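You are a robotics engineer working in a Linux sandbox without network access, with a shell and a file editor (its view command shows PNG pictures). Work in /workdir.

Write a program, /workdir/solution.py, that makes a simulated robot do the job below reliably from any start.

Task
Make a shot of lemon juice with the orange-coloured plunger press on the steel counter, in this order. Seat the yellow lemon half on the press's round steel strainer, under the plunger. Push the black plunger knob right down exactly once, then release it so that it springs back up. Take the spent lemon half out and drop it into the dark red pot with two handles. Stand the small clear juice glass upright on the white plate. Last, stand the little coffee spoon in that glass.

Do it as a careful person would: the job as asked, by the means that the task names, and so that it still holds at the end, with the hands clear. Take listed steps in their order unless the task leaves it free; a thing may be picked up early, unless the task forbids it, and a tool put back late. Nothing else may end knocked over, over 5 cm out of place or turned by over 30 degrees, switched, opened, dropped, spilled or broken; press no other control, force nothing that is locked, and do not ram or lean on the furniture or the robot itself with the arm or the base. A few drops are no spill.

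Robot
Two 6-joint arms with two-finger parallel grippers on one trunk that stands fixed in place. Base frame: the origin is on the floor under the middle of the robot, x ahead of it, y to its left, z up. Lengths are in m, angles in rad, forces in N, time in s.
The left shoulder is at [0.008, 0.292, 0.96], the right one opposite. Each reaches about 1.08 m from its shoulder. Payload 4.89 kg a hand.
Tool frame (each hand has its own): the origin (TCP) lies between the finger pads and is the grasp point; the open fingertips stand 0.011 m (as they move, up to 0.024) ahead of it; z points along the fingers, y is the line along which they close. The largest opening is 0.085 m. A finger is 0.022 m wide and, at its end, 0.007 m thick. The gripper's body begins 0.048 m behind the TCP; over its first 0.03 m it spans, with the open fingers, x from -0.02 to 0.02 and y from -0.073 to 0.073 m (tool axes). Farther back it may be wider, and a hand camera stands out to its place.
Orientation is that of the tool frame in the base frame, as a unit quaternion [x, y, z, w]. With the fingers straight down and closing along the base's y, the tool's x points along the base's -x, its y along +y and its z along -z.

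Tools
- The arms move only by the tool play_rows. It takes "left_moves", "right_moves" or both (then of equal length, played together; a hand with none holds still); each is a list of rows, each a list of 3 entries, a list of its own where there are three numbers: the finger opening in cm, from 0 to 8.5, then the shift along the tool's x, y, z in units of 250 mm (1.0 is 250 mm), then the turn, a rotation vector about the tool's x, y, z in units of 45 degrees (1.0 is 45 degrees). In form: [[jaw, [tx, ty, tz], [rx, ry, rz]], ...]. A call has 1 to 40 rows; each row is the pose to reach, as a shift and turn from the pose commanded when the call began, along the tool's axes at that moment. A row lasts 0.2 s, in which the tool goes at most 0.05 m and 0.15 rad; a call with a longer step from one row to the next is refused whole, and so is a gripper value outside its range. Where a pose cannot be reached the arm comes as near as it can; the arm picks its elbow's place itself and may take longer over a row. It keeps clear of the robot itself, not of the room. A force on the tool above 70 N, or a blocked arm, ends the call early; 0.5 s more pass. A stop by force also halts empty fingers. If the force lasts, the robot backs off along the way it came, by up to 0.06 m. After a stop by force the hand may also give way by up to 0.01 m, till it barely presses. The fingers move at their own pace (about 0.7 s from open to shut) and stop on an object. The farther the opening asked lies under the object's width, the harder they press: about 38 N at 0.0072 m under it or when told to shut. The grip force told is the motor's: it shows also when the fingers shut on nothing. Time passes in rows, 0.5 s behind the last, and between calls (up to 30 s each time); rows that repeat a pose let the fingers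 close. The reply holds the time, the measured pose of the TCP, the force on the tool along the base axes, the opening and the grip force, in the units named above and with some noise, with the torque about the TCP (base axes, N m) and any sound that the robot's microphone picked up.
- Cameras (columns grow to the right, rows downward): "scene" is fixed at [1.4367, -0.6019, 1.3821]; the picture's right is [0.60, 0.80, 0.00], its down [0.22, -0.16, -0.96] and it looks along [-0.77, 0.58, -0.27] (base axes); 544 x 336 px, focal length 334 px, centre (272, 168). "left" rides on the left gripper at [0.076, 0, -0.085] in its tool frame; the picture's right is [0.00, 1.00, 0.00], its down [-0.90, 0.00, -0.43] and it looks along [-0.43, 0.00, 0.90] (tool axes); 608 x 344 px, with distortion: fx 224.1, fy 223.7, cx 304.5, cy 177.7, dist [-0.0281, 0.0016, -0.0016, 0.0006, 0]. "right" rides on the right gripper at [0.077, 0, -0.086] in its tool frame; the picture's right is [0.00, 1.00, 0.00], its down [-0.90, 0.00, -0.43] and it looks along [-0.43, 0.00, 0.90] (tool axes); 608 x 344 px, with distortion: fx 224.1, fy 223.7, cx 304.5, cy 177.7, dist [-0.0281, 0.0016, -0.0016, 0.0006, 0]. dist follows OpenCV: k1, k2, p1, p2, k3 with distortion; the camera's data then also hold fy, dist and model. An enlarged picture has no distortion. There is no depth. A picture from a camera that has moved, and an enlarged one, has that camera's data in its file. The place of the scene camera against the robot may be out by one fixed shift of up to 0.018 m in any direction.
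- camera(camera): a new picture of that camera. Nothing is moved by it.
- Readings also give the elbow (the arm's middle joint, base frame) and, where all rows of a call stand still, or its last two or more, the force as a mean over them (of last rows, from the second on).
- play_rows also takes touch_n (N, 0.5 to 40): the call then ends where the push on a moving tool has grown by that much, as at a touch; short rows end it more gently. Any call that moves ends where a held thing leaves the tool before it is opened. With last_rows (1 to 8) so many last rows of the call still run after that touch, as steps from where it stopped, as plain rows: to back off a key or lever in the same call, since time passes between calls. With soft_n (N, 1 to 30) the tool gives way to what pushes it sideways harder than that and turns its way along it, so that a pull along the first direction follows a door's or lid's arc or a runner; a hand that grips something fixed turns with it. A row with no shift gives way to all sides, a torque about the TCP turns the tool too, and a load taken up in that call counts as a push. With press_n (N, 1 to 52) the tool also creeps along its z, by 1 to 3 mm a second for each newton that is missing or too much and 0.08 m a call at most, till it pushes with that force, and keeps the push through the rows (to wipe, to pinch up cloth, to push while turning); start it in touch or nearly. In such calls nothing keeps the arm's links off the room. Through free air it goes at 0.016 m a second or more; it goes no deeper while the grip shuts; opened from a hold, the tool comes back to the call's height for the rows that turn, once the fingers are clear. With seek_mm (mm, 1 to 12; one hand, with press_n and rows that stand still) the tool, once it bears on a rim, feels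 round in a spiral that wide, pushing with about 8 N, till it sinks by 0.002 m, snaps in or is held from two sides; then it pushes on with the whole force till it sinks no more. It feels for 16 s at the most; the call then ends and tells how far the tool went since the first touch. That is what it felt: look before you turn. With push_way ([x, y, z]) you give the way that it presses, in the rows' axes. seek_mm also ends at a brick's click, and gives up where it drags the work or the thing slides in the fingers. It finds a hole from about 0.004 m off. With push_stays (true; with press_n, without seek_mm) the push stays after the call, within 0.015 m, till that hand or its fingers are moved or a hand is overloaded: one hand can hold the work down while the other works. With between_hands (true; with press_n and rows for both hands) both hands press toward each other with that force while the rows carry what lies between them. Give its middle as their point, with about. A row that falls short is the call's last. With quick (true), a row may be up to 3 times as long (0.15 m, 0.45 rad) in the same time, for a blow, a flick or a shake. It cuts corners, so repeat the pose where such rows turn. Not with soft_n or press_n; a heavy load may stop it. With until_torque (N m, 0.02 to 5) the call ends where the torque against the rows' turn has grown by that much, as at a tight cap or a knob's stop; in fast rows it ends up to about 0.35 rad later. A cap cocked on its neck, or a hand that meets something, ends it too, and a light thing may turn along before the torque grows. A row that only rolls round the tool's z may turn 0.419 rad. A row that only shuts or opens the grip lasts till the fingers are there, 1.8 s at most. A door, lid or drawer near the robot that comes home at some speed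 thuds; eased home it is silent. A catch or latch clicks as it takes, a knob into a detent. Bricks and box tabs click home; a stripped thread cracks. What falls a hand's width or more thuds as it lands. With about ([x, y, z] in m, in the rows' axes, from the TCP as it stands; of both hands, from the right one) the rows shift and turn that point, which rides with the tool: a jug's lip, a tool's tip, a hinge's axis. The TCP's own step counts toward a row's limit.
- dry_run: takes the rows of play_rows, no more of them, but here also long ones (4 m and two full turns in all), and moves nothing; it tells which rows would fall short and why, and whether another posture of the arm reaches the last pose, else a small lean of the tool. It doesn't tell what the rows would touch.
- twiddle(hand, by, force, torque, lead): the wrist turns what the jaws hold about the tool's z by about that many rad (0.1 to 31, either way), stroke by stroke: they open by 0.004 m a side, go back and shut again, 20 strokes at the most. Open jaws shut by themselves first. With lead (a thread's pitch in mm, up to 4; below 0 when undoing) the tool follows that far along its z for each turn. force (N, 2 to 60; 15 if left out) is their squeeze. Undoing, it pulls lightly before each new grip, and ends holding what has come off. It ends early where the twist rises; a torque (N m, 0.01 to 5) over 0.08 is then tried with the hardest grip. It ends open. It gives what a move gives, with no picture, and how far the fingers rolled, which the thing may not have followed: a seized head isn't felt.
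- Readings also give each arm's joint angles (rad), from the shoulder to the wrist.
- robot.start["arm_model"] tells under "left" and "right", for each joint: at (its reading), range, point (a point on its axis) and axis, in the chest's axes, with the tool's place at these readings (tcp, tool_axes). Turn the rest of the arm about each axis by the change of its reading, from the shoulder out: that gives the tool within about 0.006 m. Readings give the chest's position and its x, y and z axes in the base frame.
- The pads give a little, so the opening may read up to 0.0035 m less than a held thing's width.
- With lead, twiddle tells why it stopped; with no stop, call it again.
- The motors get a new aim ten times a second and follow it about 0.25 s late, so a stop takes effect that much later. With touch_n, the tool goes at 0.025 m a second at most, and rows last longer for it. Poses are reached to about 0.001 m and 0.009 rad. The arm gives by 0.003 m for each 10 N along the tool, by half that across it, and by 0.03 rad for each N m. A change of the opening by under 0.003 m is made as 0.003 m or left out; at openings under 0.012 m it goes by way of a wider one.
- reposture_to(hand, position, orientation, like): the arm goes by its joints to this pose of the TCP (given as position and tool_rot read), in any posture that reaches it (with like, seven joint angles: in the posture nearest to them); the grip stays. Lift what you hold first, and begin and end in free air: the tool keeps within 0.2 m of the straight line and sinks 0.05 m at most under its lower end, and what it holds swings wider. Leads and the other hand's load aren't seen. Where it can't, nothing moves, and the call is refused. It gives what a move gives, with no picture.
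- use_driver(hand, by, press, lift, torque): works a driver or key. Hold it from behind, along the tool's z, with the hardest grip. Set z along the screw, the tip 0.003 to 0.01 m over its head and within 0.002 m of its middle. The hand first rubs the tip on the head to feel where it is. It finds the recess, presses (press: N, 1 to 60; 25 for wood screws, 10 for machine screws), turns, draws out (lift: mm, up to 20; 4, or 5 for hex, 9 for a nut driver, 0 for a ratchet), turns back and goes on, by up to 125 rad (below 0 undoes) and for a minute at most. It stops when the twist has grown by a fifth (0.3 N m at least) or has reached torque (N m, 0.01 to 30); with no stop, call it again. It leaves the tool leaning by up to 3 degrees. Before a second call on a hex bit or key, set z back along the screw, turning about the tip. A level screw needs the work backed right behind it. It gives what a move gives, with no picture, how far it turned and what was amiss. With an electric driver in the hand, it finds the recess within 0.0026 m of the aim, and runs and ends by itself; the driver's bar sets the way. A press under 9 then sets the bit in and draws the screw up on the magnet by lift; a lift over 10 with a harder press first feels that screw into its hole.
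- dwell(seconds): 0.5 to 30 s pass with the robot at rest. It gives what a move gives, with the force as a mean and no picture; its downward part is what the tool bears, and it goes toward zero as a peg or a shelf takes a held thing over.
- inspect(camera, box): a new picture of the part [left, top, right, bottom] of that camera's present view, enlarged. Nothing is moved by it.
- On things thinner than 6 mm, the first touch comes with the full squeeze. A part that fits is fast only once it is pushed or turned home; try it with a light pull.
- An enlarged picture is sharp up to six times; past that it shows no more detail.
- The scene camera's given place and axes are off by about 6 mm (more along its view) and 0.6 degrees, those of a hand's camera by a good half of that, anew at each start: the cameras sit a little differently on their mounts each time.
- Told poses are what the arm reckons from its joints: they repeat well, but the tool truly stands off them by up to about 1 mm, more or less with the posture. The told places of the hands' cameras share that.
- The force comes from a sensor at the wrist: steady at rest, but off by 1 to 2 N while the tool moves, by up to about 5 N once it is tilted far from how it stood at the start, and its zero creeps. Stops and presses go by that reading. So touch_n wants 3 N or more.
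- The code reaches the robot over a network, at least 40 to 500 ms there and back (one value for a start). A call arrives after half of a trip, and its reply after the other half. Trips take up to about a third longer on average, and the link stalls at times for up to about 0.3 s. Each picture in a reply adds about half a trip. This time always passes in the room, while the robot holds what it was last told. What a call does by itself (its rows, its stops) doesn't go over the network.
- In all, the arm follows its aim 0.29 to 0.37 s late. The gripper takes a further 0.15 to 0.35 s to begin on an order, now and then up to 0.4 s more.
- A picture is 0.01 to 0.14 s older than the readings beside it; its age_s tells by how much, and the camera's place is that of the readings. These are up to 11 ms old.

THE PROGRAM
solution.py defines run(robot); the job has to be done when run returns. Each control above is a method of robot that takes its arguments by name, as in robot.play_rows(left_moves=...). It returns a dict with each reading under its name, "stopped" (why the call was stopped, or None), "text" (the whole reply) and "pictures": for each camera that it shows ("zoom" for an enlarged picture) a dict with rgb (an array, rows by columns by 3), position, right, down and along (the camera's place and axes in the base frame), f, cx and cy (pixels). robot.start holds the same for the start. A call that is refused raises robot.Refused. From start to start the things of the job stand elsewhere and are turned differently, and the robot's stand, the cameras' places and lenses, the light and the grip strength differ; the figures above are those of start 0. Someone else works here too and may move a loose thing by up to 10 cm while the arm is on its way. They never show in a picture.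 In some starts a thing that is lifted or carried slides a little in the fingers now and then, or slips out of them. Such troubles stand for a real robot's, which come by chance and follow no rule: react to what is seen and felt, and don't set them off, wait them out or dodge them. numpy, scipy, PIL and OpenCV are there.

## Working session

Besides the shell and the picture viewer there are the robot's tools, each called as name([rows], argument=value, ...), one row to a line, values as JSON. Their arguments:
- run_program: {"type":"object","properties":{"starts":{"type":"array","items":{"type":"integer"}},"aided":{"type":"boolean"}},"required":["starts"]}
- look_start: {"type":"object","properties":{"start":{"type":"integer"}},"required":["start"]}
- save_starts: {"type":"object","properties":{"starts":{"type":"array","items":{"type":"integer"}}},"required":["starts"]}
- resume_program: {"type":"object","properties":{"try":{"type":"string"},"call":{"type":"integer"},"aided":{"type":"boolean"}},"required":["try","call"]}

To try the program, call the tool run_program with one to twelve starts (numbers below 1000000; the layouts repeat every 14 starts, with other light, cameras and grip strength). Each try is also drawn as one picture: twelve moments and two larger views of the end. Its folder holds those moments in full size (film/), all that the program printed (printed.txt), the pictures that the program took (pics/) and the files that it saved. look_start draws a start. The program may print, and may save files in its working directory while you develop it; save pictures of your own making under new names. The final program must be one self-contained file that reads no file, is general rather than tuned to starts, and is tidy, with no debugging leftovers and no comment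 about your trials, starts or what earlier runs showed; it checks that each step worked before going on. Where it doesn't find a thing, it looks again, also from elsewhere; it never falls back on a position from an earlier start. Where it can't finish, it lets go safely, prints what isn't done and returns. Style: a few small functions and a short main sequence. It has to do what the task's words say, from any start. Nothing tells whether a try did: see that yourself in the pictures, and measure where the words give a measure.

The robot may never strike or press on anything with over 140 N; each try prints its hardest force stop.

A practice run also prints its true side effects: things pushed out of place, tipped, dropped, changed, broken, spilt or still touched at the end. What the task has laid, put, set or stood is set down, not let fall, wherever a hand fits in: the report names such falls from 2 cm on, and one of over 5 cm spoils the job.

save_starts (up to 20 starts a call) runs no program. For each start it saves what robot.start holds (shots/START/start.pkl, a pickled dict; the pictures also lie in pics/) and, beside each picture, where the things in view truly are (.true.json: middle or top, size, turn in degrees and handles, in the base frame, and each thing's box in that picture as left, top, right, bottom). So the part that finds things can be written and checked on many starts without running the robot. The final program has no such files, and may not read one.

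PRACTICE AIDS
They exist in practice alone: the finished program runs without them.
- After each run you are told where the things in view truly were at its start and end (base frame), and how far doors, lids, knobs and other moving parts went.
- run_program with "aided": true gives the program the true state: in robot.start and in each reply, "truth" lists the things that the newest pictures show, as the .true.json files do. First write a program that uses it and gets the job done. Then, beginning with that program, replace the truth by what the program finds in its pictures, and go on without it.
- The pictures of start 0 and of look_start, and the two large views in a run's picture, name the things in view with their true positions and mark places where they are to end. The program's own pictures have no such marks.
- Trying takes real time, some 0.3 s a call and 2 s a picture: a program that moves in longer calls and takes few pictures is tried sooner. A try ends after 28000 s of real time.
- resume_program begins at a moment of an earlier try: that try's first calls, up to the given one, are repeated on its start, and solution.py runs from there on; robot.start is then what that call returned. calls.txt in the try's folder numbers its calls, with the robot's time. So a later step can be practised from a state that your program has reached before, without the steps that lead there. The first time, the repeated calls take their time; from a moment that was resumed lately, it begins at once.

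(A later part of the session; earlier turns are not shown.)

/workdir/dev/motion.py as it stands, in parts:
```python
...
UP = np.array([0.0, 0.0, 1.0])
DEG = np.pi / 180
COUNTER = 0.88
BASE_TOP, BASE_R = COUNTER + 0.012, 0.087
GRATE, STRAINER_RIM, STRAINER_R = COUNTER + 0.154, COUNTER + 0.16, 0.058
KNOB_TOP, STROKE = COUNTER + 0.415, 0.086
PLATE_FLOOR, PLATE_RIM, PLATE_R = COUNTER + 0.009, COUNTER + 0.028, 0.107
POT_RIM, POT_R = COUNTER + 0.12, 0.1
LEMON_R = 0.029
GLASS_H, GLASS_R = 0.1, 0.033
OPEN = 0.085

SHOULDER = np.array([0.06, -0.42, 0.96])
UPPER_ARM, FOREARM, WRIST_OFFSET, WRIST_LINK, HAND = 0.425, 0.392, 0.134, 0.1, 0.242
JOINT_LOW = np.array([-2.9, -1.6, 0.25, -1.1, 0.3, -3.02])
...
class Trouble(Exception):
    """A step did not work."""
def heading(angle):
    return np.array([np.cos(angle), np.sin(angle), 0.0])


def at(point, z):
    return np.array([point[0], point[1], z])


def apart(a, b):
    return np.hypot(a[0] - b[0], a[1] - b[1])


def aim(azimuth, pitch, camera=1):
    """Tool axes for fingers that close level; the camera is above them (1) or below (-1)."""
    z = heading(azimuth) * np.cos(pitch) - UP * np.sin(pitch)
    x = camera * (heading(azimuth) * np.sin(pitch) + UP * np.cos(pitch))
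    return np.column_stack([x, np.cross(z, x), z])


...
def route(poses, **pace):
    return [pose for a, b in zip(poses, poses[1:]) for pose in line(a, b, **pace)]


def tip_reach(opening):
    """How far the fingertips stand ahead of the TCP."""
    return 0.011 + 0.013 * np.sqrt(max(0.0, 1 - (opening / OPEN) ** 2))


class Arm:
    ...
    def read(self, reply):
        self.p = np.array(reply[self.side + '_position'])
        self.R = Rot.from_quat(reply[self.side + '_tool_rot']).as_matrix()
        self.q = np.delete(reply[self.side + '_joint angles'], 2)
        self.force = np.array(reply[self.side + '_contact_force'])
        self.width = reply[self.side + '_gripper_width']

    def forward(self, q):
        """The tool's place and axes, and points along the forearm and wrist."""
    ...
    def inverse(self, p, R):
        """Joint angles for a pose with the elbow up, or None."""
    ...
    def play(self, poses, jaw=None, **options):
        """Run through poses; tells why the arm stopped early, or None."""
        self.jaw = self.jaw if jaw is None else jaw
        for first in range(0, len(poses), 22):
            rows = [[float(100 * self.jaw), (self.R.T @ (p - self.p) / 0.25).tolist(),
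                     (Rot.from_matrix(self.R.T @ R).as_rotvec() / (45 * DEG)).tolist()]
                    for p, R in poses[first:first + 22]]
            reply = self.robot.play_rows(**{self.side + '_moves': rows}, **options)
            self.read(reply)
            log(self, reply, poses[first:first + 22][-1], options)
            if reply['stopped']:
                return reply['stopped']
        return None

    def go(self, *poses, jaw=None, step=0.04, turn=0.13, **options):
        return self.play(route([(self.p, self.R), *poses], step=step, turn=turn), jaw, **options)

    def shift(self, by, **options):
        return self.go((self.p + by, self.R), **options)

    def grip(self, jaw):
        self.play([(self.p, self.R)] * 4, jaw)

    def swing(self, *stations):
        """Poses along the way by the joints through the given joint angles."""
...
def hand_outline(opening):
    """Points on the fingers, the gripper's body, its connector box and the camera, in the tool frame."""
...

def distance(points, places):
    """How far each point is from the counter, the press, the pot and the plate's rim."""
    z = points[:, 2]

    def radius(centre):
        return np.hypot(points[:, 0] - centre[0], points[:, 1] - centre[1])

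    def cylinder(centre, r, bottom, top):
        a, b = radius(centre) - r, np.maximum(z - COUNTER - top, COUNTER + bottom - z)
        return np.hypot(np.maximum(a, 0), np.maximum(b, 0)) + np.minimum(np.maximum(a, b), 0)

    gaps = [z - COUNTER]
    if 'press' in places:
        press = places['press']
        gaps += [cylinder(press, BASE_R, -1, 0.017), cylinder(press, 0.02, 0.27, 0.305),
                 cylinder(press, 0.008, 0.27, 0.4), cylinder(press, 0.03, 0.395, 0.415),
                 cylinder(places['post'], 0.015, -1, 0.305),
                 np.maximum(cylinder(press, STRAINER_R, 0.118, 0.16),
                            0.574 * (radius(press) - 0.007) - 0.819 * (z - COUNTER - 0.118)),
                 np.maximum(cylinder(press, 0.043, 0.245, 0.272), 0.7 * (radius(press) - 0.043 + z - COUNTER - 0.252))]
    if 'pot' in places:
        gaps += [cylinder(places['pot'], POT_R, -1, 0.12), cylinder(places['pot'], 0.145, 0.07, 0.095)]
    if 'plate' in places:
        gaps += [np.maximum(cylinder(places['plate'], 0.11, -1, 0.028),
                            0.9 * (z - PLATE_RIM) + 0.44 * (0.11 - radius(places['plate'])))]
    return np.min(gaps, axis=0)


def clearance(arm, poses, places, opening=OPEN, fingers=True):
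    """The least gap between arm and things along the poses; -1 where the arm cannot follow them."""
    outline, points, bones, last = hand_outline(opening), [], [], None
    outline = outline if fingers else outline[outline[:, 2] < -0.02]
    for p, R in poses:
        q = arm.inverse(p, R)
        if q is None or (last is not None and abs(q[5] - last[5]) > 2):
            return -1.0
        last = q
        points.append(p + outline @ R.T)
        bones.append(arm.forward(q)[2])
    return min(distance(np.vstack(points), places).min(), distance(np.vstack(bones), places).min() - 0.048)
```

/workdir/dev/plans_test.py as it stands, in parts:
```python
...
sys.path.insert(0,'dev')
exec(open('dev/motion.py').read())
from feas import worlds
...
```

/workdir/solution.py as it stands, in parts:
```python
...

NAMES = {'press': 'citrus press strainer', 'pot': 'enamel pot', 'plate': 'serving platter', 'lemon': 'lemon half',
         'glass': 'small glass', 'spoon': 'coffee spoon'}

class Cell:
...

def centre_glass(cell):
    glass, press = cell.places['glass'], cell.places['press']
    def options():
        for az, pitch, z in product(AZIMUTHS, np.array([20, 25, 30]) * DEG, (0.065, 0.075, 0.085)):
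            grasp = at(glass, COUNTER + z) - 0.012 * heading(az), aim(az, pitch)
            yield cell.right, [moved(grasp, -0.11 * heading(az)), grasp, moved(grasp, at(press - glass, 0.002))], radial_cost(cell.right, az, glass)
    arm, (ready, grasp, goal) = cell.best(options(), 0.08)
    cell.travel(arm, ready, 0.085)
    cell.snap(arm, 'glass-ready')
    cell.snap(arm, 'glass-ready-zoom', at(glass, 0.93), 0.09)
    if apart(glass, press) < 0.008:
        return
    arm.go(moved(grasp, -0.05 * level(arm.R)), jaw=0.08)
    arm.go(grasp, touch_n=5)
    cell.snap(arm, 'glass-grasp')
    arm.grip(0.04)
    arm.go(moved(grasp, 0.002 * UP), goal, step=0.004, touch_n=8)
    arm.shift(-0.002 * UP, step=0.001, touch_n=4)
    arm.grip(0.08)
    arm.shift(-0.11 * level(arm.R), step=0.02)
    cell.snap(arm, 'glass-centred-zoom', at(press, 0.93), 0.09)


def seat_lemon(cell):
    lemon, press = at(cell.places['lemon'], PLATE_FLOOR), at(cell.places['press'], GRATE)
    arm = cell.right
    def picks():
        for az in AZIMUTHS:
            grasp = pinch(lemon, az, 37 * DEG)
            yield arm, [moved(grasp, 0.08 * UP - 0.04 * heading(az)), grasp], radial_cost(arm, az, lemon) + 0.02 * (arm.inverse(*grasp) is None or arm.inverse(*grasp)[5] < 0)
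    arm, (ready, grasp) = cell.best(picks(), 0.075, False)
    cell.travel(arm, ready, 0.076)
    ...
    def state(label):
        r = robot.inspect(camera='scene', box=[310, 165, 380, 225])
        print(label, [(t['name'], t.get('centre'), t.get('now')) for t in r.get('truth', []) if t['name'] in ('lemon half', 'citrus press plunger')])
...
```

```bash
cd /workdir && grep -h "stopped in" runs/004_start0/printed.txt | cut -c80- | sort -u | head -4
python3 - <<'E'
import re
s=open('dev/motion.py').read()
s=s.replace('''            if reply['stopped']:
                return reply['stopped']
        return None
''','''            if reply['stopped']:
                if 'as much as was asked' in reply['stopped']:
                    return True
                raise Trouble(reply['stopped'])
        return False
''').replace('Run through poses; tells why the arm stopped early, or None.','Run through poses; tells whether a touch ended the move.')
a=s.index('def distance(points'); b=s.index('def clearance(')
s=s[:a]+'''def distance(points, places):
    """How far each point is from the counter and from what stands on or over it."""
    x, y, z = points.T - np.array([[0], [0], [COUNTER]])

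    def radius(centre):
        return np.hypot(x - centre[0], y - centre[1])

    def corner(a, b):
        return np.hypot(np.maximum(a, 0), np.maximum(b, 0)) + np.minimum(np.maximum(a, b), 0)

    def cylinder(centre, r, bottom, top):
        return corner(radius(centre) - r, np.maximum(z - top, bottom - z))

    if 'press' not in places:
        return z
    press = places['press']
    gaps = [corner(press[0] - 0.245 - x, z),
            corner(press[0] - 0.02 - x, np.maximum(0.53 - z, press[1] + 0.18 - y)),
            corner(press[0] + 0.17 - x, np.maximum(z - 0.3, y - press[1] + 0.15)),
            cylinder(press, BASE_R, -1, 0.017), cylinder(press + POST, 0.015, -1, 0.305),
            np.maximum(cylinder(press, STRAINER_R, 0.118, 0.16), 0.574 * (radius(press) - 0.007) - 0.819 * (z - 0.118)),
            np.maximum(cylinder(press, 0.043, 0.245, 0.272), 0.7 * (radius(press) - 0.043 + z - 0.252)),
            cylinder(press, 0.02, 0.27, 0.305), cylinder(press, 0.008, 0.27, 0.4), cylinder(press, 0.03, 0.395, 0.415)]
    if 'pot' in places:
        gaps += [corner(np.abs(radius(places['pot']) - POT_R + 0.003) - 0.003, z - 0.12),
                 corner(np.abs(radius(places['pot']) - 0.122) - 0.023, np.abs(z - 0.083) - 0.013)]
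    if 'plate' in places:
        gaps += [np.maximum(cylinder(places['plate'], 0.11, -1, 0.028),
                            0.9 * (z - 0.028) + 0.44 * (0.11 - radius(places['plate'])))]
    if 'glass' in places:
        gaps += [cylinder(places['glass'], GLASS_R, -1, 0.112)]
    return np.min(gaps, axis=0)


def clearance(arm, poses, places, opening=OPEN, fingers=True):
    """The least gap between arm and things along the poses; -1 where the arm cannot follow them."""
    angles = [arm.inverse(*pose) for pose in poses]
    if any(q is None for q in angles) or np.abs(np.diff(angles, axis=0)).max(initial=0) > 2:
        return -1.0
    outline = hand_outline(opening)
    outline = outline if fingers else outline[outline[:, 2] < -0.02]
    hand = np.vstack([p + outline @ R.T for p, R in poses])
    bones = np.vstack([arm.forward(q)[2] for q in angles])
    gaps = [distance(hand, places), distance(bones, places) - 0.048]
    if 'press' in places:
        far = np.linalg.norm((bones - places['press'])[:, :2], axis=1) > 0.35
        gaps.append(bones[far & (bones[:, 0] > places['press'][0] - 0.28), 2] - 0.048 - LOW_THINGS)
    return min(gap.min(initial=1) for gap in gaps)
'''
s=s.replace("OPEN = 0.085\n","OPEN = 0.085\nPOST = np.array([0.0965, 0, 0])\nLOW_THINGS = COUNTER + 0.03\n")
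open('dev/motion.py','w').write(s)
E
cat > dev/aided.py <<'E'
import pickle


def log(arm, reply, goal, options):
    print(f"  t={reply['t']:.1f} {arm.side} p={arm.p.round(4)} err={((arm.p - goal[0]) * 1000).round(1)} F={arm.force.round(1)} w={arm.width}",
          options or '', (reply['stopped'] or '')[:150], [l for l in reply['text'].split('\n') if 'sound' in l or 'heard' in l] or '')


NAMES = {'press': 'citrus press strainer', 'pot': 'enamel pot', 'plate': 'serving platter', 'lemon': 'lemon half',
         'glass': 'small glass', 'spoon': 'coffee spoon'}
AZIMUTHS = np.arange(-60, 71, 10) * DEG


def moved(pose, by):
    return pose[0] + by, pose[1]


def level(R):
    z = R[:, 2] * [1, 1, 0]
    return z / np.linalg.norm(z)


class Cell:
    def __init__(self, robot):
        self.robot = robot
        self.left, self.right = Arm(robot, 'left'), Arm(robot, 'right')
        self.places, self.truth, self.n = {}, {}, 0
        self.note(robot.start)

    def note(self, reply):
        for t in reply.get('truth', []):
            self.truth[t['name']] = t
        for k, n in NAMES.items():
            if n in self.truth:
                self.places[k] = np.array(self.truth[n].get('centre', self.truth[n].get('top')))

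    def snap(self, arm, label, target=None, size=0.1):
        box = [0, 0, 608, 344]
        if target is not None:
            c = self.robot.start['pictures'][arm.side]
            R0 = Rot.from_quat(self.robot.start[arm.side + '_tool_rot']).as_matrix()
            p0 = np.array(self.robot.start[arm.side + '_position'])
            d = R0 @ arm.R.T @ (target - arm.p) + p0 - c['position']
            z = d @ c['along']
            u, v = c['cx'] + c['f'] * (d @ c['right']) / z, c['cy'] + c['f'] * (d @ c['down']) / z
            h = max(29, size * c['f'] / z)
            box = [int(max(0, u - h)), int(max(0, v - h)), int(min(608, u + h)), int(min(344, v + h))]
        r = self.robot.inspect(camera=arm.side, box=box)
        self.note(r)
        self.n += 1
        pickle.dump(dict(pic=r['pictures']['zoom'], truth=dict(self.truth), seen=[t['name'] for t in r.get('truth', [])], p=arm.p, R=arm.R, width=arm.width, side=arm.side, label=label), open(f'{self.n:02d}_{label}.pkl', 'wb'))
        print('PIC', label, [(t['name'][:6], t.get('centre'), t.get('tilt'), t.get('now')) for t in r.get('truth', []) if t['name'] in ('lemon half', 'small glass', 'coffee spoon', 'citrus press plunger')])
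        return r

    def other(self, arm):
        return self.left if arm is self.right else self.right

    def best(self, options, opening=OPEN, fingers=True, but=None):
        places = {name: place for name, place in self.places.items() if name != but}
        scored = [(min(0.025, clearance(arm, poses[:1] + route(poses, step=0.04, turn=0.3), places, opening, fingers)) - cost, arm, poses)
                  for arm, poses, cost in options]
        score, arm, poses = max(scored, key=lambda s: s[0])
        z = poses[-1][1][:, 2]
        print('plan', arm.side, round(score, 4), 'az', round(np.arctan2(z[1], z[0]) / DEG), 'pitch', round(-np.arcsin(np.clip(z[2], -1, 1)) / DEG), poses[-1][0].round(3))
        if score < -0.03:
            raise Trouble('no way to reach')
        return arm, poses

    def travel(self, arm, pose, jaw=None):
        goal = arm.inverse(*pose)
        for stations in ([goal], [drawn_in(goal), goal], [drawn_in(arm.q), goal], [drawn_in(arm.q), drawn_in(goal), goal]):
            way = arm.swing(*stations)
            c = clearance(arm, way[2:-2] or way, self.places)
            if c > 0.025:
                break
        print('travel', len(stations), round(c, 3))
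        arm.play(way, jaw)
        arm.go(pose)

    def park(self, arm):
        pose = np.array([0.47, -0.4, 1.3]) * arm.mirror, aim(20 * DEG * arm.mirror[1], 68 * DEG, -1)
        if np.linalg.norm(arm.p - pose[0]) > 0.02:
            self.travel(arm, pose, OPEN)

    def take(self, arm, pose, jaw=None):
        self.park(self.other(arm))
        self.travel(arm, pose, jaw)

    def view(self, arm, target, away, elevation, azimuth):
        def options():
            for az, camera in product(AZIMUTHS, (1, -1)):
                R = aim(az, elevation - camera * 15 * DEG, camera)
                eye = target - away * aim(az, elevation)[:, 2]
                pose = eye - R @ [0.077, 0, -0.086], R
                q = arm.inverse(*pose)
                if q is not None:
                    yield arm, [pose], 0.02 * abs(az - azimuth) + 0.001 * abs(q[5] - arm.q[5])
        self.take(arm, self.best(options())[1][0], OPEN)


def drawn_in(q):
    return np.array([q[0], -0.15, 1.95, q[3] - q[1] - q[2] + 1.8, q[4], q[5]])


def detour(arm, azimuth, point):
    d = point - SHOULDER * arm.mirror
    return 0.005 * abs(azimuth - np.arctan2(d[1], d[0]) - 0.2 * arm.mirror[1])


def pinch(base, azimuth, pitch, lift=0.002):
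    R = aim(azimuth, pitch)
    return base + 0.002 * heading(azimuth) + lift * UP - R @ [-0.011, 0, tip_reach(2 * LEMON_R)], R


def glass_grasps(glass):
    for az, pitch, z in product(AZIMUTHS, np.array([20, 25, 30]) * DEG, (0.055, 0.065, 0.075)):
        yield az, (glass + z * UP - 0.012 * heading(az), aim(az, pitch))


def centre_glass(cell):
    arm = cell.right
    cell.view(arm, at(cell.places['press'], 0.9), 0.28, 40 * DEG, 0 * DEG)
    cell.snap(arm, 'press-a', at(cell.places['press'], 0.93), 0.12)
    cell.view(arm, at(cell.places['press'], 0.9), 0.28, 40 * DEG, 50 * DEG)
    cell.snap(arm, 'press-b', at(cell.places['press'], 0.93), 0.12)
    glass, press = at(cell.places['glass'], BASE_TOP), at(cell.places['press'], BASE_TOP)
    if apart(glass, press) < 0.008:
        return
    arm, (ready, grasp, goal) = cell.best(((arm, [moved(grasp, -0.1 * heading(az)), grasp, moved(grasp, press - glass + 0.002 * UP)], detour(arm, az, glass))
                                           for az, grasp in glass_grasps(glass)), 0.08, but='glass')
    cell.take(arm, ready, 0.08)
    cell.snap(arm, 'glass-ready', at(glass, 0.93), 0.11)
    arm.go(moved(grasp, -0.055 * level(arm.R)))
    arm.go(grasp, touch_n=5)
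    arm.grip(0.04)
    arm.go(moved(grasp, 0.002 * UP), goal, step=0.004, touch_n=8)
    arm.shift(-0.002 * UP, step=0.001, touch_n=4)
    arm.grip(0.08)
    arm.shift(-0.1 * level(arm.R), step=0.02)
    cell.snap(arm, 'glass-centred', at(press, 0.93), 0.11)


def seat_lemon(cell):
    lemon, press = at(cell.places['lemon'], PLATE_FLOOR), at(cell.places['press'], GRATE)
    arm = cell.right
    def picks():
        for az in AZIMUTHS:
            grasp = pinch(lemon, az, 37 * DEG)
            q = arm.inverse(*grasp)
            if q is not None:
                yield arm, [moved(grasp, 0.08 * UP - 0.04 * heading(az)), grasp], detour(arm, az, lemon) + 0.02 * (q[5] < 0)
    arm, (ready, grasp) = cell.best(picks(), 0.075, False)
    cell.take(arm, ready, 0.076)
    cell.snap(arm, 'lemon-ready', lemon, 0.13)
    grasp = pinch(at(cell.places['lemon'], PLATE_FLOOR), np.arctan2(*level(arm.R)[1::-1]), 37 * DEG)
    arm.go(moved(grasp, 0.035 * UP))
    arm.go(grasp, step=0.003, touch_n=4)
    cell.snap(arm, 'lemon-grasp')
    arm.grip(0.053)
    arm.shift(0.05 * UP, step=0.015)
    cell.snap(arm, 'lemon-held')
    here = arm.p, arm.R
    def seats():
        for az in AZIMUTHS:
            seat = pinch(press, az, 31 * DEG, 0.002)
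            over = moved(seat, 0.016 * UP - 0.004 * heading(az))
            front = moved(over, -0.11 * heading(az))
            yield arm, [here, (at(here[0], front[0][2]), here[1]), front, over, seat], detour(arm, az, press)
    arm, (_, up, front, over, seat) = cell.best(seats(), 0.075, False)
    arm.go(up, front, step=0.03)
    cell.snap(arm, 'strainer-front')
    arm.go(moved(over, -0.04 * level(over[1])))
    arm.go(over, touch_n=5)
    arm.go(seat, step=0.0015, touch_n=3)
    arm.grip(0.074)
    arm.go(moved((arm.p, arm.R), 0.008 * UP - 0.02 * level(arm.R)), front, step=0.015)
    cell.snap(arm, 'seated', press, 0.12)


def push_plunger(cell):
    knob = at(cell.places['press'], KNOB_TOP)
    def options():
        for arm, az, pitch in product((cell.left, cell.right), AZIMUTHS, np.array([15, 25]) * DEG):
            R = aim(az, pitch, -1)
            touch = knob - R @ [0.011, 0, tip_reach(0)], R
            if arm.inverse(*moved(touch, -0.12 * UP)) is not None:
                yield arm, [moved(touch, 0.025 * UP - 0.1 * heading(az)), moved(touch, 0.025 * UP)], detour(arm, az, knob) + 0.01 * apart(knob, SHOULDER * arm.mirror) + 0.01 * (arm is cell.right)
    arm, (ready, over) = cell.best(options(), 0.0, False)
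    cell.take(arm, ready, 0.0)
    arm.go(over)
    cell.snap(cell.other(arm), 'before-press', at(knob, 0.97), 0.13)
    rest = np.mean([arm.force], axis=0)
    arm.shift(-0.035 * UP, step=0.003, touch_n=3)
    top = arm.p[2]
    arm.shift(-0.06 * UP, step=0.008)
    for i in range(20):
        push = arm.force - rest
        if np.linalg.norm(push) > 60 or top - arm.p[2] > STROKE:
            break
        arm.shift(0.0003 * push * [1, 1, 0] - min(0.008, (63 - push[2]) / 2500) * UP, step=0.002)
    cell.robot.dwell(seconds=2)
    cell.snap(cell.other(arm), 'pressed', at(knob, 0.97), 0.13)
    arm.shift(0.05 * UP, step=0.01)
    arm.go(over, ready, step=0.02)
    cell.snap(cell.other(arm), 'released', at(knob, 1.1), 0.25)


def discard_lemon(cell):
    arm = cell.left
    lemon, pot = at(cell.places['lemon'], GRATE), cell.places['pot']
    def options():
        for az, pot_az, pitch in product(AZIMUTHS, AZIMUTHS, np.array([55, 65]) * DEG):
            grasp = pinch(lemon, az, 22 * DEG, 0.001)
            over = moved(grasp, 0.025 * UP)
            front = moved(over, -0.11 * heading(az))
            inside = at(pot, COUNTER + 0.06) + 0.035 * heading(pot_az), aim(pot_az, pitch)
            above = moved(inside, 0.125 * UP - 0.01 * heading(pot_az))
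            qs = [arm.inverse(*p) for p in (grasp, inside, above)]
            if all(q is not None for q in qs) and qs[0][5] * qs[1][5] > 0 and abs(az - pot_az) < 1:
                yield arm, [grasp, over, front, above, inside], detour(arm, az, lemon) + detour(arm, pot_az, pot)
    arm, (grasp, over, front, above, inside) = cell.best(options(), 0.08, False)
    cell.take(arm, front, 0.08)
    cell.snap(arm, 'spent-ready', lemon, 0.12)
    arm.go(moved(over, -0.04 * level(over[1])))
    arm.go(over, touch_n=5)
    arm.go(moved(grasp, 0.008 * UP))
    arm.go(moved(grasp, -0.004 * UP), step=0.001, touch_n=3)
    arm.shift(0.001 * UP)
    cell.snap(arm, 'spent-grasp')
    arm.grip(0.053)
    arm.go(over, step=0.008)
    arm.go(front, step=0.02)
    cell.snap(arm, 'spent-held')
    arm.go(above, step=0.03)
    cell.snap(arm, 'pot-above')
    arm.go(inside, touch_n=6)
    arm.grip(0.075)
    arm.go(above, step=0.03)
    cell.snap(arm, 'pot-after')


def serve_glass(cell):
    arm = cell.right
    glass, plate = at(cell.places['glass'], BASE_TOP), at(cell.places['plate'], BASE_TOP)
    def options():
        for (az, grasp), turn in product(glass_grasps(glass), (0, -20 * DEG)):
            if arm.inverse(*grasp) is None:
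                continue
            out = moved(grasp, [-0.11, 0, 0.002])
            spin = Rot.from_rotvec(turn * UP).as_matrix()
            stand = plate + spin @ (grasp[0] - glass), spin @ grasp[1]
            yield arm, [moved(grasp, -0.1 * heading(az)), grasp, out, moved(out, 0.03 * UP), moved(stand, 0.03 * UP), stand, moved(stand, -0.07 * heading(az + turn) + 0.01 * UP)], detour(arm, az, glass)
    arm, (ready, grasp, out, up, over, stand, away) = cell.best(options(), 0.08, but='glass')
    cell.take(arm, ready, 0.08)
    cell.snap(arm, 'juice-ready', at(glass, 0.93), 0.11)
    arm.go(moved(grasp, -0.055 * level(arm.R)))
    arm.go(grasp, touch_n=5)
    arm.grip(0.04)
    arm.go(moved(grasp, 0.002 * UP), out, step=0.005, touch_n=8)
    cell.snap(arm, 'juice-held')
    arm.go(up, over, step=0.015)
    cell.snap(arm, 'juice-over')
    arm.go(moved(stand, 0.008 * UP), step=0.008)
    arm.go(moved(stand, -0.008 * UP), step=0.001, touch_n=3)
    arm.grip(0.08)
    arm.go(away, step=0.015)
    arm.shift(0.06 * UP - 0.03 * level(arm.R))
    cell.snap(arm, 'served', at(plate, 0.92), 0.14)


def stand_spoon(cell):
    arm = cell.right
    cell.view(arm, at(cell.places['spoon'], COUNTER), 0.3, 65 * DEG, 0)
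    cell.snap(arm, 'spoon-view', at(cell.places['spoon'], COUNTER), 0.12)
    t = cell.truth['coffee spoon']
    spoon, yaw = at(t['centre'], COUNTER), t['yaw'] * DEG
    glass = at(cell.places['glass'], BASE_TOP + 0.011)
    s = heading(yaw)
    def picks():
        for camera, pitch in product((1, -1), np.array([90, 75]) * DEG):
            R = aim(yaw, pitch, camera)
            grasp = spoon - 0.047 * s - tip_reach(0.02) * R[:, 2] + 0.011 * np.cos(pitch) * UP, R
            q = arm.inverse(*grasp)
            if q is not None:
                yield arm, [moved(grasp, 0.06 * UP - [0.03, 0, 0]), grasp], 0.002 * abs(q[5]) + 0.003 * (90 * DEG - pitch)
    arm, (ready, grasp) = cell.best(picks(), 0.03, False)
    cell.take(arm, ready, OPEN)
    cell.snap(arm, 'spoon-ready', spoon, 0.1)
    arm.go(moved(grasp, 0.012 * UP), jaw=0.03)
    arm.go(moved(grasp, -0.004 * UP), step=0.001, touch_n=3)
    arm.shift(0.001 * UP)
    cell.snap(arm, 'spoon-grasp')
    arm.grip(0.0)
    tip, along = arm.R.T @ (spoon + 0.0595 * s + 0.005 * UP - arm.p), arm.R.T @ s
    arm.go(ready, step=0.015)
    cell.snap(arm, 'spoon-held')
    camera = -np.sign(along[0])
    def stands():
        for az in AZIMUTHS:
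            R = aim(az, np.arcsin(along[2]) + 17 * DEG, camera)
            stand = glass - 0.008 * heading(az) - R @ tip, R
            over = moved(stand, 0.115 * UP + 0.006 * heading(az))
            yield arm, [over, stand, moved(stand, -0.06 * heading(az) + 0.03 * UP)], detour(arm, az, glass)
    arm, (over, stand, away) = cell.best(stands(), 0.025, False)
    arm.shift(0.1 * UP - [0.05, 0, 0])
    cell.take(arm, over)
    cell.snap(arm, 'spoon-over')
    cell.snap(cell.left, 'spoon-over-left', glass + 0.1 * UP, 0.15)
    arm.go(moved(stand, 0.01 * UP), touch_n=3)
    arm.go(moved(stand, -0.004 * UP), step=0.001, touch_n=3)
    arm.grip(0.025)
    arm.go(away, step=0.015)
    cell.snap(arm, 'spoon-stood')
    cell.park(arm)
    cell.snap(arm, 'end', glass + 0.05 * UP, 0.12)


def run(robot):
    cell = Cell(robot)
    for arm in (cell.left, cell.right):
        cell.park(arm)
        cell.snap(arm, 'survey-' + arm.side)
    for step in (centre_glass, seat_lemon, push_plunger, discard_lemon, serve_glass, stand_spoon):
        print('==', step.__name__)
        step(cell)
E
cat > dev/fake.py <<'E'
"""Kinematic stand-in for the robot: checks plans offline with the true places."""
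import sys, pickle, json, numpy as np, io, contextlib, time, os
from scipy.spatial.transform import Rotation as Rot
ns={}
exec(open('/workdir/solution.py').read(),ns)
class Fake:
    def __init__(s,i):
        s.start=pickle.load(open(f'/workdir/shots/{i}/start.pkl','rb'))
        th={}
        for c in ['left','right','scene']:
            for t in json.load(open(f'/workdir/shots/{i}/pics/000_{c}.true.json'))['things']: th[t['name']]=t
        s.th=th; s.start['truth']=list(th.values()); s.state=dict(s.start); s.k={a:ns['Arm'](s,a) for a in ('left','right')}; s.t=0
    def play_rows(s,left_moves=None,right_moves=None,**kw):
        side='left' if left_moves else 'right'; a=s.k[side]; p0,R0=a.p,a.R
        for j,t,r in (left_moves or right_moves):
            p=p0+R0@np.array(t)*.25; R=R0@Rot.from_rotvec(np.array(r)*np.pi/4).as_matrix()
            assert np.linalg.norm(p-a.p)<=0.05 and Rot.from_matrix(a.R.T@R).magnitude()<=0.15
            q=a.inverse(p,R)
            if q is None: print('!!! unreachable',p.round(3)); q=a.q
            a.p,a.R,a.q=p,R,q; s.t+=.2
        s.t+=.8
        s.state.update({side+'_position':a.p,side+'_tool_rot':Rot.from_matrix(a.R).as_quat(),side+'_joint angles':np.insert(a.q,2,0),'t':s.t})
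        return dict(s.state)
    def inspect(s,**k): return dict(pictures={'zoom':None},truth=list(s.th.values()))
    def dwell(s,**k): return dict(s.state)
os.makedirs('/tmp/fk',exist_ok=True); os.chdir('/tmp/fk')
for i in map(int,sys.argv[1:]):
    f=Fake(i); buf=io.StringIO(); t0=time.time()
    def wrap(name,after):
        g=orig[name]
        def h(c): g(c); after(c)
        h.__name__=name; ns[name]=h
    orig=ns.setdefault('_orig',{n:ns[n] for n in ('centre_glass','seat_lemon','serve_glass')})
    def put(n,m):
        def a(c): f.th[n]['centre']=list(f.th[m].get('centre',f.th[m].get('top'))); c.note(dict(truth=list(f.th.values())))
        return a
    wrap('centre_glass',put('small glass','citrus press strainer')); wrap('seat_lemon',put('lemon half','citrus press strainer')); wrap('serve_glass',put('small glass','serving platter'))
    try:
        with contextlib.redirect_stdout(buf): ns['run'](f)
    except Exception as e: print('EXC',repr(e))
    print('start',i,'cpu',round(time.time()-t0,1),'t',round(f.t),' '.join(l.replace('plan ','').replace('pitch ','').replace('az ','').split('[')[0].replace('== ','\n   ').replace('travel ','T').strip(' ')+';' for l in buf.getvalue().split('\n') if l and not l.startswith(('  t=','PIC'))))
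E
cat dev/motion.py dev/aided.py > solution.py; python3 dev/fake.py 0 8 12 6 5
```

```text
  9.7] w=0.0759  stopped in row 22 (right hand): the force on the tool passed its limit at 86 N (the readings are from after the stop); the commanded pose is now the measured one 
 11. ] w=0.0403 {'touch_n': 8} stopped in row 4 (right hand): the force on the tool changed by as much as was asked; the commanded pose now lies on the row's line, as far along as the tool got 
.0 {'touch_n': 3} stopped in row 12 (left hand): the force on the tool changed by as much as was asked; the commanded pose now lies on the row's line, as far along as the tool got 
.7  11. ] w=0.0785 {'touch_n': 5} stopped in row 1 (right hand): the force on the tool changed by as much as was asked; the commanded pose now lies on the row's line, as far along as the tool got 
start 0 cpu 6.3 t 278 T1 0.344; T1 0.439; 
   centre_glass; right 0.0238 0 55; T1 0.041; right 0.024 50 55; T1 0.027; right 0.0056 -30 20; T3 0.023; 
   seat_lemon; right 0.012 20 37; T2 0.049; right 0.0112 40 31; 
   push_plunger; left 0.0156 -40 15; T1 0.094; T1 0.07; 
   discard_lemon; left 0.0108 -10 55; T1 0.054; 
   serve_glass; right 0.0207 40 30; T1 0.085; T1 0.062; 
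   stand_spoon; right 0.0247 0 50; T1 0.102; right 0.0221 67 90; T1 0.075; right 0.0107 30 17; T1 0.064; T1 0.041;
start 8 cpu 2.3 t 248 T1 0.416; T1 0.478; 
   centre_glass; right 0.0238 0 55; T1 0.041; right 0.0241 50 55; T1 0.026; right 0.0189 40 30; T2 0.062; 
   seat_lemon; right 0.0221 70 37; T1 0.033; right 0.0112 40 31; 
   push_plunger; left 0.0151 -30 15; T1 0.105; T1 0.083; 
   discard_lemon; left 0.0109 -20 55; T1 0.054; 
   serve_glass; right 0.0207 40 30; T1 0.094; T1 0.056; 
   stand_spoon; right 0.0222 0 80; T1 0.068; right 0.0221 -83 90; T1 0.088; right 0.0103 40 17; T1 0.059; T1 0.059;
start 12 cpu 2.6 t 264 T1 0.414; T1 0.457; 
   centre_glass; right 0.0238 0 55; T1 0.041; right 0.024 50 55; T1 0.026; right 0.0188 -10 25; T2 0.056; 
   seat_lemon; right 0.0217 70 37; T2 0.056; right 0.0111 40 31; 
   push_plunger; left 0.0155 -30 15; T1 0.1; T1 0.084; 
   discard_lemon; left 0.0108 -10 55; T1 0.053; 
   serve_glass; right 0.0206 40 30; T1 0.089; T1 0.068; 
   stand_spoon; right 0.0247 0 50; T1 0.088; right 0.0224 89 90; T1 0.075; right 0.0108 30 17; T1 0.089; T1 0.07;
start 6 cpu 2.4 t 256 T1 0.4; T1 0.462; 
   centre_glass; right 0.024 0 55; T1 0.051; right 0.024 50 55; T1 0.026; right 0.0182 -20 25; T2 0.042; 
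   seat_lemon; right 0.0245 20 37; T2 0.056; right 0.0112 30 31; 
   push_plunger; left 0.0146 -40 15; T1 0.091; T1 0.061; 
   discard_lemon; left 0.0105 -30 55; T1 0.053; 
   serve_glass; right 0.0206 30 30; T1 0.098; T1 0.066; 
   stand_spoon; right 0.0248 0 50; T1 0.104; right 0.0243 -180 90; T1 0.059; right 0.0105 10 17; T1 0.075; T1 0.066;
start 5 cpu 2.8 t 247 T1 0.253; T1 0.36; 
   centre_glass; right 0.0239 0 55; T1 0.04; right 0.0239 50 55; T1 0.027; right 0.0175 -20 25; T2 0.045; 
   seat_lemon; right 0.0118 30 37; T2 0.052; right 0.0111 40 31; 
   push_plunger; left 0.0159 -50 15; T1 0.081; T1 0.04; 
   discard_lemon; left 0.0088 -20 55; T1 0.054; 
   serve_glass; right 0.0206 40 30; T1 0.085; T1 0.048; 
   stand_spoon; right 0.0248 0 50; T1 0.102; right 0.0236 -159 90; T1 0.079; right 0.0106 30 17; T1 0.074; T1 0.053;
```

run_program(starts=[0,8], aided=true)

```text
start 0: the program crashed; ended at 43 s after 19 calls; force stops 0; side effects: none; picture: runs/009_start0/film.png
truly, at the start (base frame, m): lemon half middle [0.744, -0.206, 0.902], turned -83.0 degrees; citrus press strainer top [0.88, 0.04, 1.034], turned 90.0 degrees; citrus press plunger middle [0.88, 0.04, 1.193], slid to -0.0 (shut 0.0, open 0.086); enamel pot middle [0.774, 0.434, 0.94], turned -40.0 degrees; small glass middle [0.923, 0.05, 0.942], turned -157.0 degrees; serving platter middle [0.739, -0.167, 0.894], turned -83.0 degrees; coffee spoon middle [0.716, -0.408, 0.885], turned 67.0 degrees
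truly, at the end (base frame, m): lemon half middle [0.744, -0.206, 0.902], turned -83.0 degrees; citrus press strainer top [0.88, 0.04, 1.034], turned 90.0 degrees; citrus press plunger middle [0.88, 0.04, 1.193], slid to -0.0 (shut 0.0, open 0.086); enamel pot middle [0.774, 0.434, 0.94], turned -40.0 degrees; small glass middle [0.923, 0.05, 0.942], turned -157.0 degrees; serving platter middle [0.739, -0.167, 0.894], turned -83.0 degrees; coffee spoon middle [0.716, -0.408, 0.885], turned 67.0 degrees
truly, parts that move: citrus press plunger slides from 0 (shut) to 86 (open) mm: -0 at the start, -0 to -0 on the way, -0 at the end; brava sauce pump head slides from 0 (shut) to 30 (open) mm: -0 at the start, -0 to -0 on the way, -0 at the end; napkin drawer slides from 0 (shut) to 400 (open) mm: 0 at the start, 0 to 0 on the way, 0 at the end
06, 0.902], 0, None), ('citrus', [0.88, 0.04, 1.193], None, -0.0), ('small ', [0.923, 0.05, 0.942], 0, None), ('coffee', [0.716, -0.408, 0.885], 0, None)]
== centre_glass
plan right 0.0238 az 0 pitch 55 [0.778 0.04  1.054]
travel 1 0.041
  t=21.7 right p=[ 0.7219 -0.2345  1.2061] err=[-0.2  1.3  1. ] F=[ 0.8 -0.5  0.7] w=0.0853   
  t=25.6 right p=[0.7781 0.0405 1.0547] err=[0.2 0.5 1. ] F=[ 1.3 -0.5  0.5] w=0.0853   
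  t=26.6 right p=[0.7775 0.0397 1.0535] err=[-0.4 -0.3 -0.2] F=[ 1.2 -0.4  0.9] w=0.0853   
PIC press-a [('lemon ', [0.744, -0.206, 0.902], 0, None), ('citrus', [0.88, 0.04, 1.193], None, -0.0), ('small ', [0.923, 0.05, 0.942], 0, None), ('coffee', [0.716, -0.408, 0.885], 0, None)]
plan right 0.024 az 50 pitch 55 [ 0.814 -0.038  1.054]
travel 1 0.027
  t=29.8 right p=[ 0.8147 -0.0383  1.0538] err=[ 0.3 -0.1  0.1] F=[1.1 1.3 0.2] w=0.0853   
  t=30.8 right p=[ 0.8149 -0.0383  1.0542] err=[ 0.5 -0.1  0.5] F=[ 0.5  1.4 -0.1] w=0.0853   
PIC press-b [('lemon ', [0.744, -0.206, 0.902], 0, None), ('citrus', [0.88, 0.04, 1.193], None, -0.0), ('small ', [0.923, 0.05, 0.942], 0, None), ('coffee', [0.716, -0.408, 0.885], 0, None)]
plan right 0.0056 az -30 pitch 20 [0.87  0.046 0.959]
travel 3 0.023
  t=36.5 right p=[ 0.5768 -0.0868  1.1437] err=[-0.2  0.8 -0.1] F=[1.4 1.  0.1] w=0.0803   
  t=41.7 right p=[ 0.5036 -0.1665  1.2221] err=[-0.4  0.9  0.7] F=[ 2.  -0.6  0.8] w=0.0803   
  t=43.3 right p=[ 0.484  -0.1784  1.261 ] err=[-147.1 -124.6   16.3] F=[2.2 0.1 0.7] w=0.0803   
Traceback (most recent call last):
  File "solution.py", line 538, in run
    step(cell)
    ~~~~^^^^^^
  File "solution.py", line 344, in centre_glass
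    cell.take(arm, ready, 0.08)
    ~~~~~~~~~^^^^^^^^^^^^^^^^^^
  File "solution.py", line 300, in take
    self.travel(arm, pose, jaw)
    ~~~~~~~~~~~^^^^^^^^^^^^^^^^
  File "solution.py", line 290, in travel
    arm.play(way, jaw)
    ~~~~~~~~^^^^^^^^^^
  File "solution.py", line 121, in play
    reply = self.robot.play_rows(**{self.side + '_moves': rows}, **options)
Refused: row 1 steps farther than a row can; nothing moved

start 8: the program crashed; ended at 162 s after 81 calls; force stops 0; side effects: lemon half is still touched; picture: runs/009_start8/film.png
truly, at the start (base frame, m): lemon half middle [0.864, -0.049, 0.902], turned 79.0 degrees; citrus press strainer top [0.98, 0.09, 1.034], turned 90.0 degrees; citrus press plunger middle [0.98, 0.09, 1.193], slid to -0.0 (shut 0.0, open 0.086); enamel pot middle [0.898, 0.327, 0.94], turned 34.0 degrees; small glass middle [0.933, 0.098, 0.942], turned 11.0 degrees; serving platter middle [0.856, -0.088, 0.894], turned 79.0 degrees; coffee spoon middle [0.846, -0.351, 0.885], turned -83.0 degrees
truly, at the end (base frame, m): lemon half middle [0.982, 0.091, 1.044], turned 49.0 degrees; citrus press strainer top [0.98, 0.09, 1.034], turned 90.0 degrees; citrus press plunger middle [0.98, 0.09, 1.193], slid to -0.0 (shut 0.0, open 0.086); enamel pot middle [0.898, 0.327, 0.94], turned 34.0 degrees; small glass middle [0.98, 0.089, 0.942], turned 11.0 degrees; serving platter middle [0.856, -0.088, 0.894], turned 78.0 degrees; coffee spoon middle [0.846, -0.351, 0.885], turned -83.0 degrees; napkin drawer middle [0.906, 0.159, 0.695], slid to 0.0 (shut 0.0, open 0.4); brava sauce pump head middle [1.26, -0.15, 1.113], slid to -0.0 (shut 0.0, open 0.03)
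truly, parts that move: citrus press plunger slides from 0 (shut) to 86 (open) mm: -0 at the start, -0 to 73.1 on the way, -0 at the end; brava sauce pump head slides from 0 (shut) to 30 (open) mm: -0 at the start, -0 to -0 on the way, -0 at the end; napkin drawer slides from 0 (shut) to 400 (open) mm: 0 at the start, 0 to 0 on the way, 0 at the end
] w=0.0   
PIC released [('lemon ', [0.98, 0.09, 1.044], 0, None), ('citrus', [0.98, 0.09, 1.193], None, -0.0), ('small ', [0.98, 0.089, 0.942], 0, None), ('coffee', [0.846, -0.351, 0.885], 0, None)]
== discard_lemon
plan left 0.0109 az -20 pitch 55 [0.931 0.315 0.94 ]
travel 1 0.052
  t=147.2 left p=[0.8852 0.1517 1.1366] err=[0.6 0.9 0.3] F=[ 3.2 -1.4 -1.7] w=0.0803   
  t=149.3 left p=[0.8737 0.1502 1.0773] err=[ 0.1 -1.2 -0.6] F=[ 1.9 -0.7 -1.5] w=0.0803   
  t=150.3 left p=[0.8732 0.1524 1.0783] err=[-0.4  1.   0.4] F=[ 3.  -1.  -1.6] w=0.0803   
PIC spent-ready [('lemon ', [0.98, 0.09, 1.044], 0, None), ('citrus', [0.98, 0.09, 1.193], None, -0.0), ('small ', [0.98, 0.089, 0.942], 0, None), ('coffee', [0.846, -0.351, 0.885], 0, None)]
  t=151.7 left p=[0.9345 0.1168 1.0783] err=[0.3 0.4 0.4] F=[ 2.4 -1.  -1.5] w=0.0803   
  t=154.1 left p=[0.9683 0.0955 1.0768] err=[-0.5 -0.9 -1.1] F=[ 2.2 -0.6 -2. ] w=0.0803 {'touch_n': 5}  
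  t=155.1 left p=[0.9694 0.0964 1.0614] err=[ 0.6 -0.   0.5] F=[ 2.1 -0.4 -2.2] w=0.0803   
  t=158.6 left p=[0.9682 0.0963 1.0505] err=[-0.6 -0.1  1.6] F=[ 1.6 -2.  -1.1] w=0.0803 {'touch_n': 3} stopped in row 13 (left hand): the force on the tool changed by as much as was asked; the commanded pose now lies on the row's line, as far along as t 
  t=159.5 left p=[0.9687 0.0967 1.0516] err=[0.5 0.4 0.1] F=[ 0.8 -2.3 -1.7] w=0.0803   
PIC spent-grasp [('lemon ', [0.98, 0.09, 1.044], 0, None), ('citrus', [0.98, 0.09, 1.193], None, -0.0), ('small ', [0.98, 0.089, 0.942], 0, None), ('coffee', [0.846, -0.351, 0.885], 0, None)]
  t=161.9 left p=[0.969  0.0967 1.0519] err=[0.3 0.  0.3] F=[ 2.4 -0.5 -1.2] w=0.0548  stopped in row 4 (left hand): the held thing left the tool; the commanded pose is now the measured one 
Traceback (most recent call last):
  File "solution.py", line 538, in run
    step(cell)
    ~~~~^^^^^^
  File "solution.py", line 443, in discard_lemon
    arm.grip(0.053)
    ~~~~~~~~^^^^^^^
  File "solution.py", line 137, in grip
    self.play([(self.p, self.R)] * 4, jaw)
    ~~~~~~~~~^^^^^^^^^^^^^^^^^^^^^^^^^^^^^
  File "solution.py", line 127, in play
    raise Trouble(reply['stopped'])
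<run_path>.Trouble: stopped in row 4 (left hand): the held thing left the tool; the commanded pose is now the measured one
```

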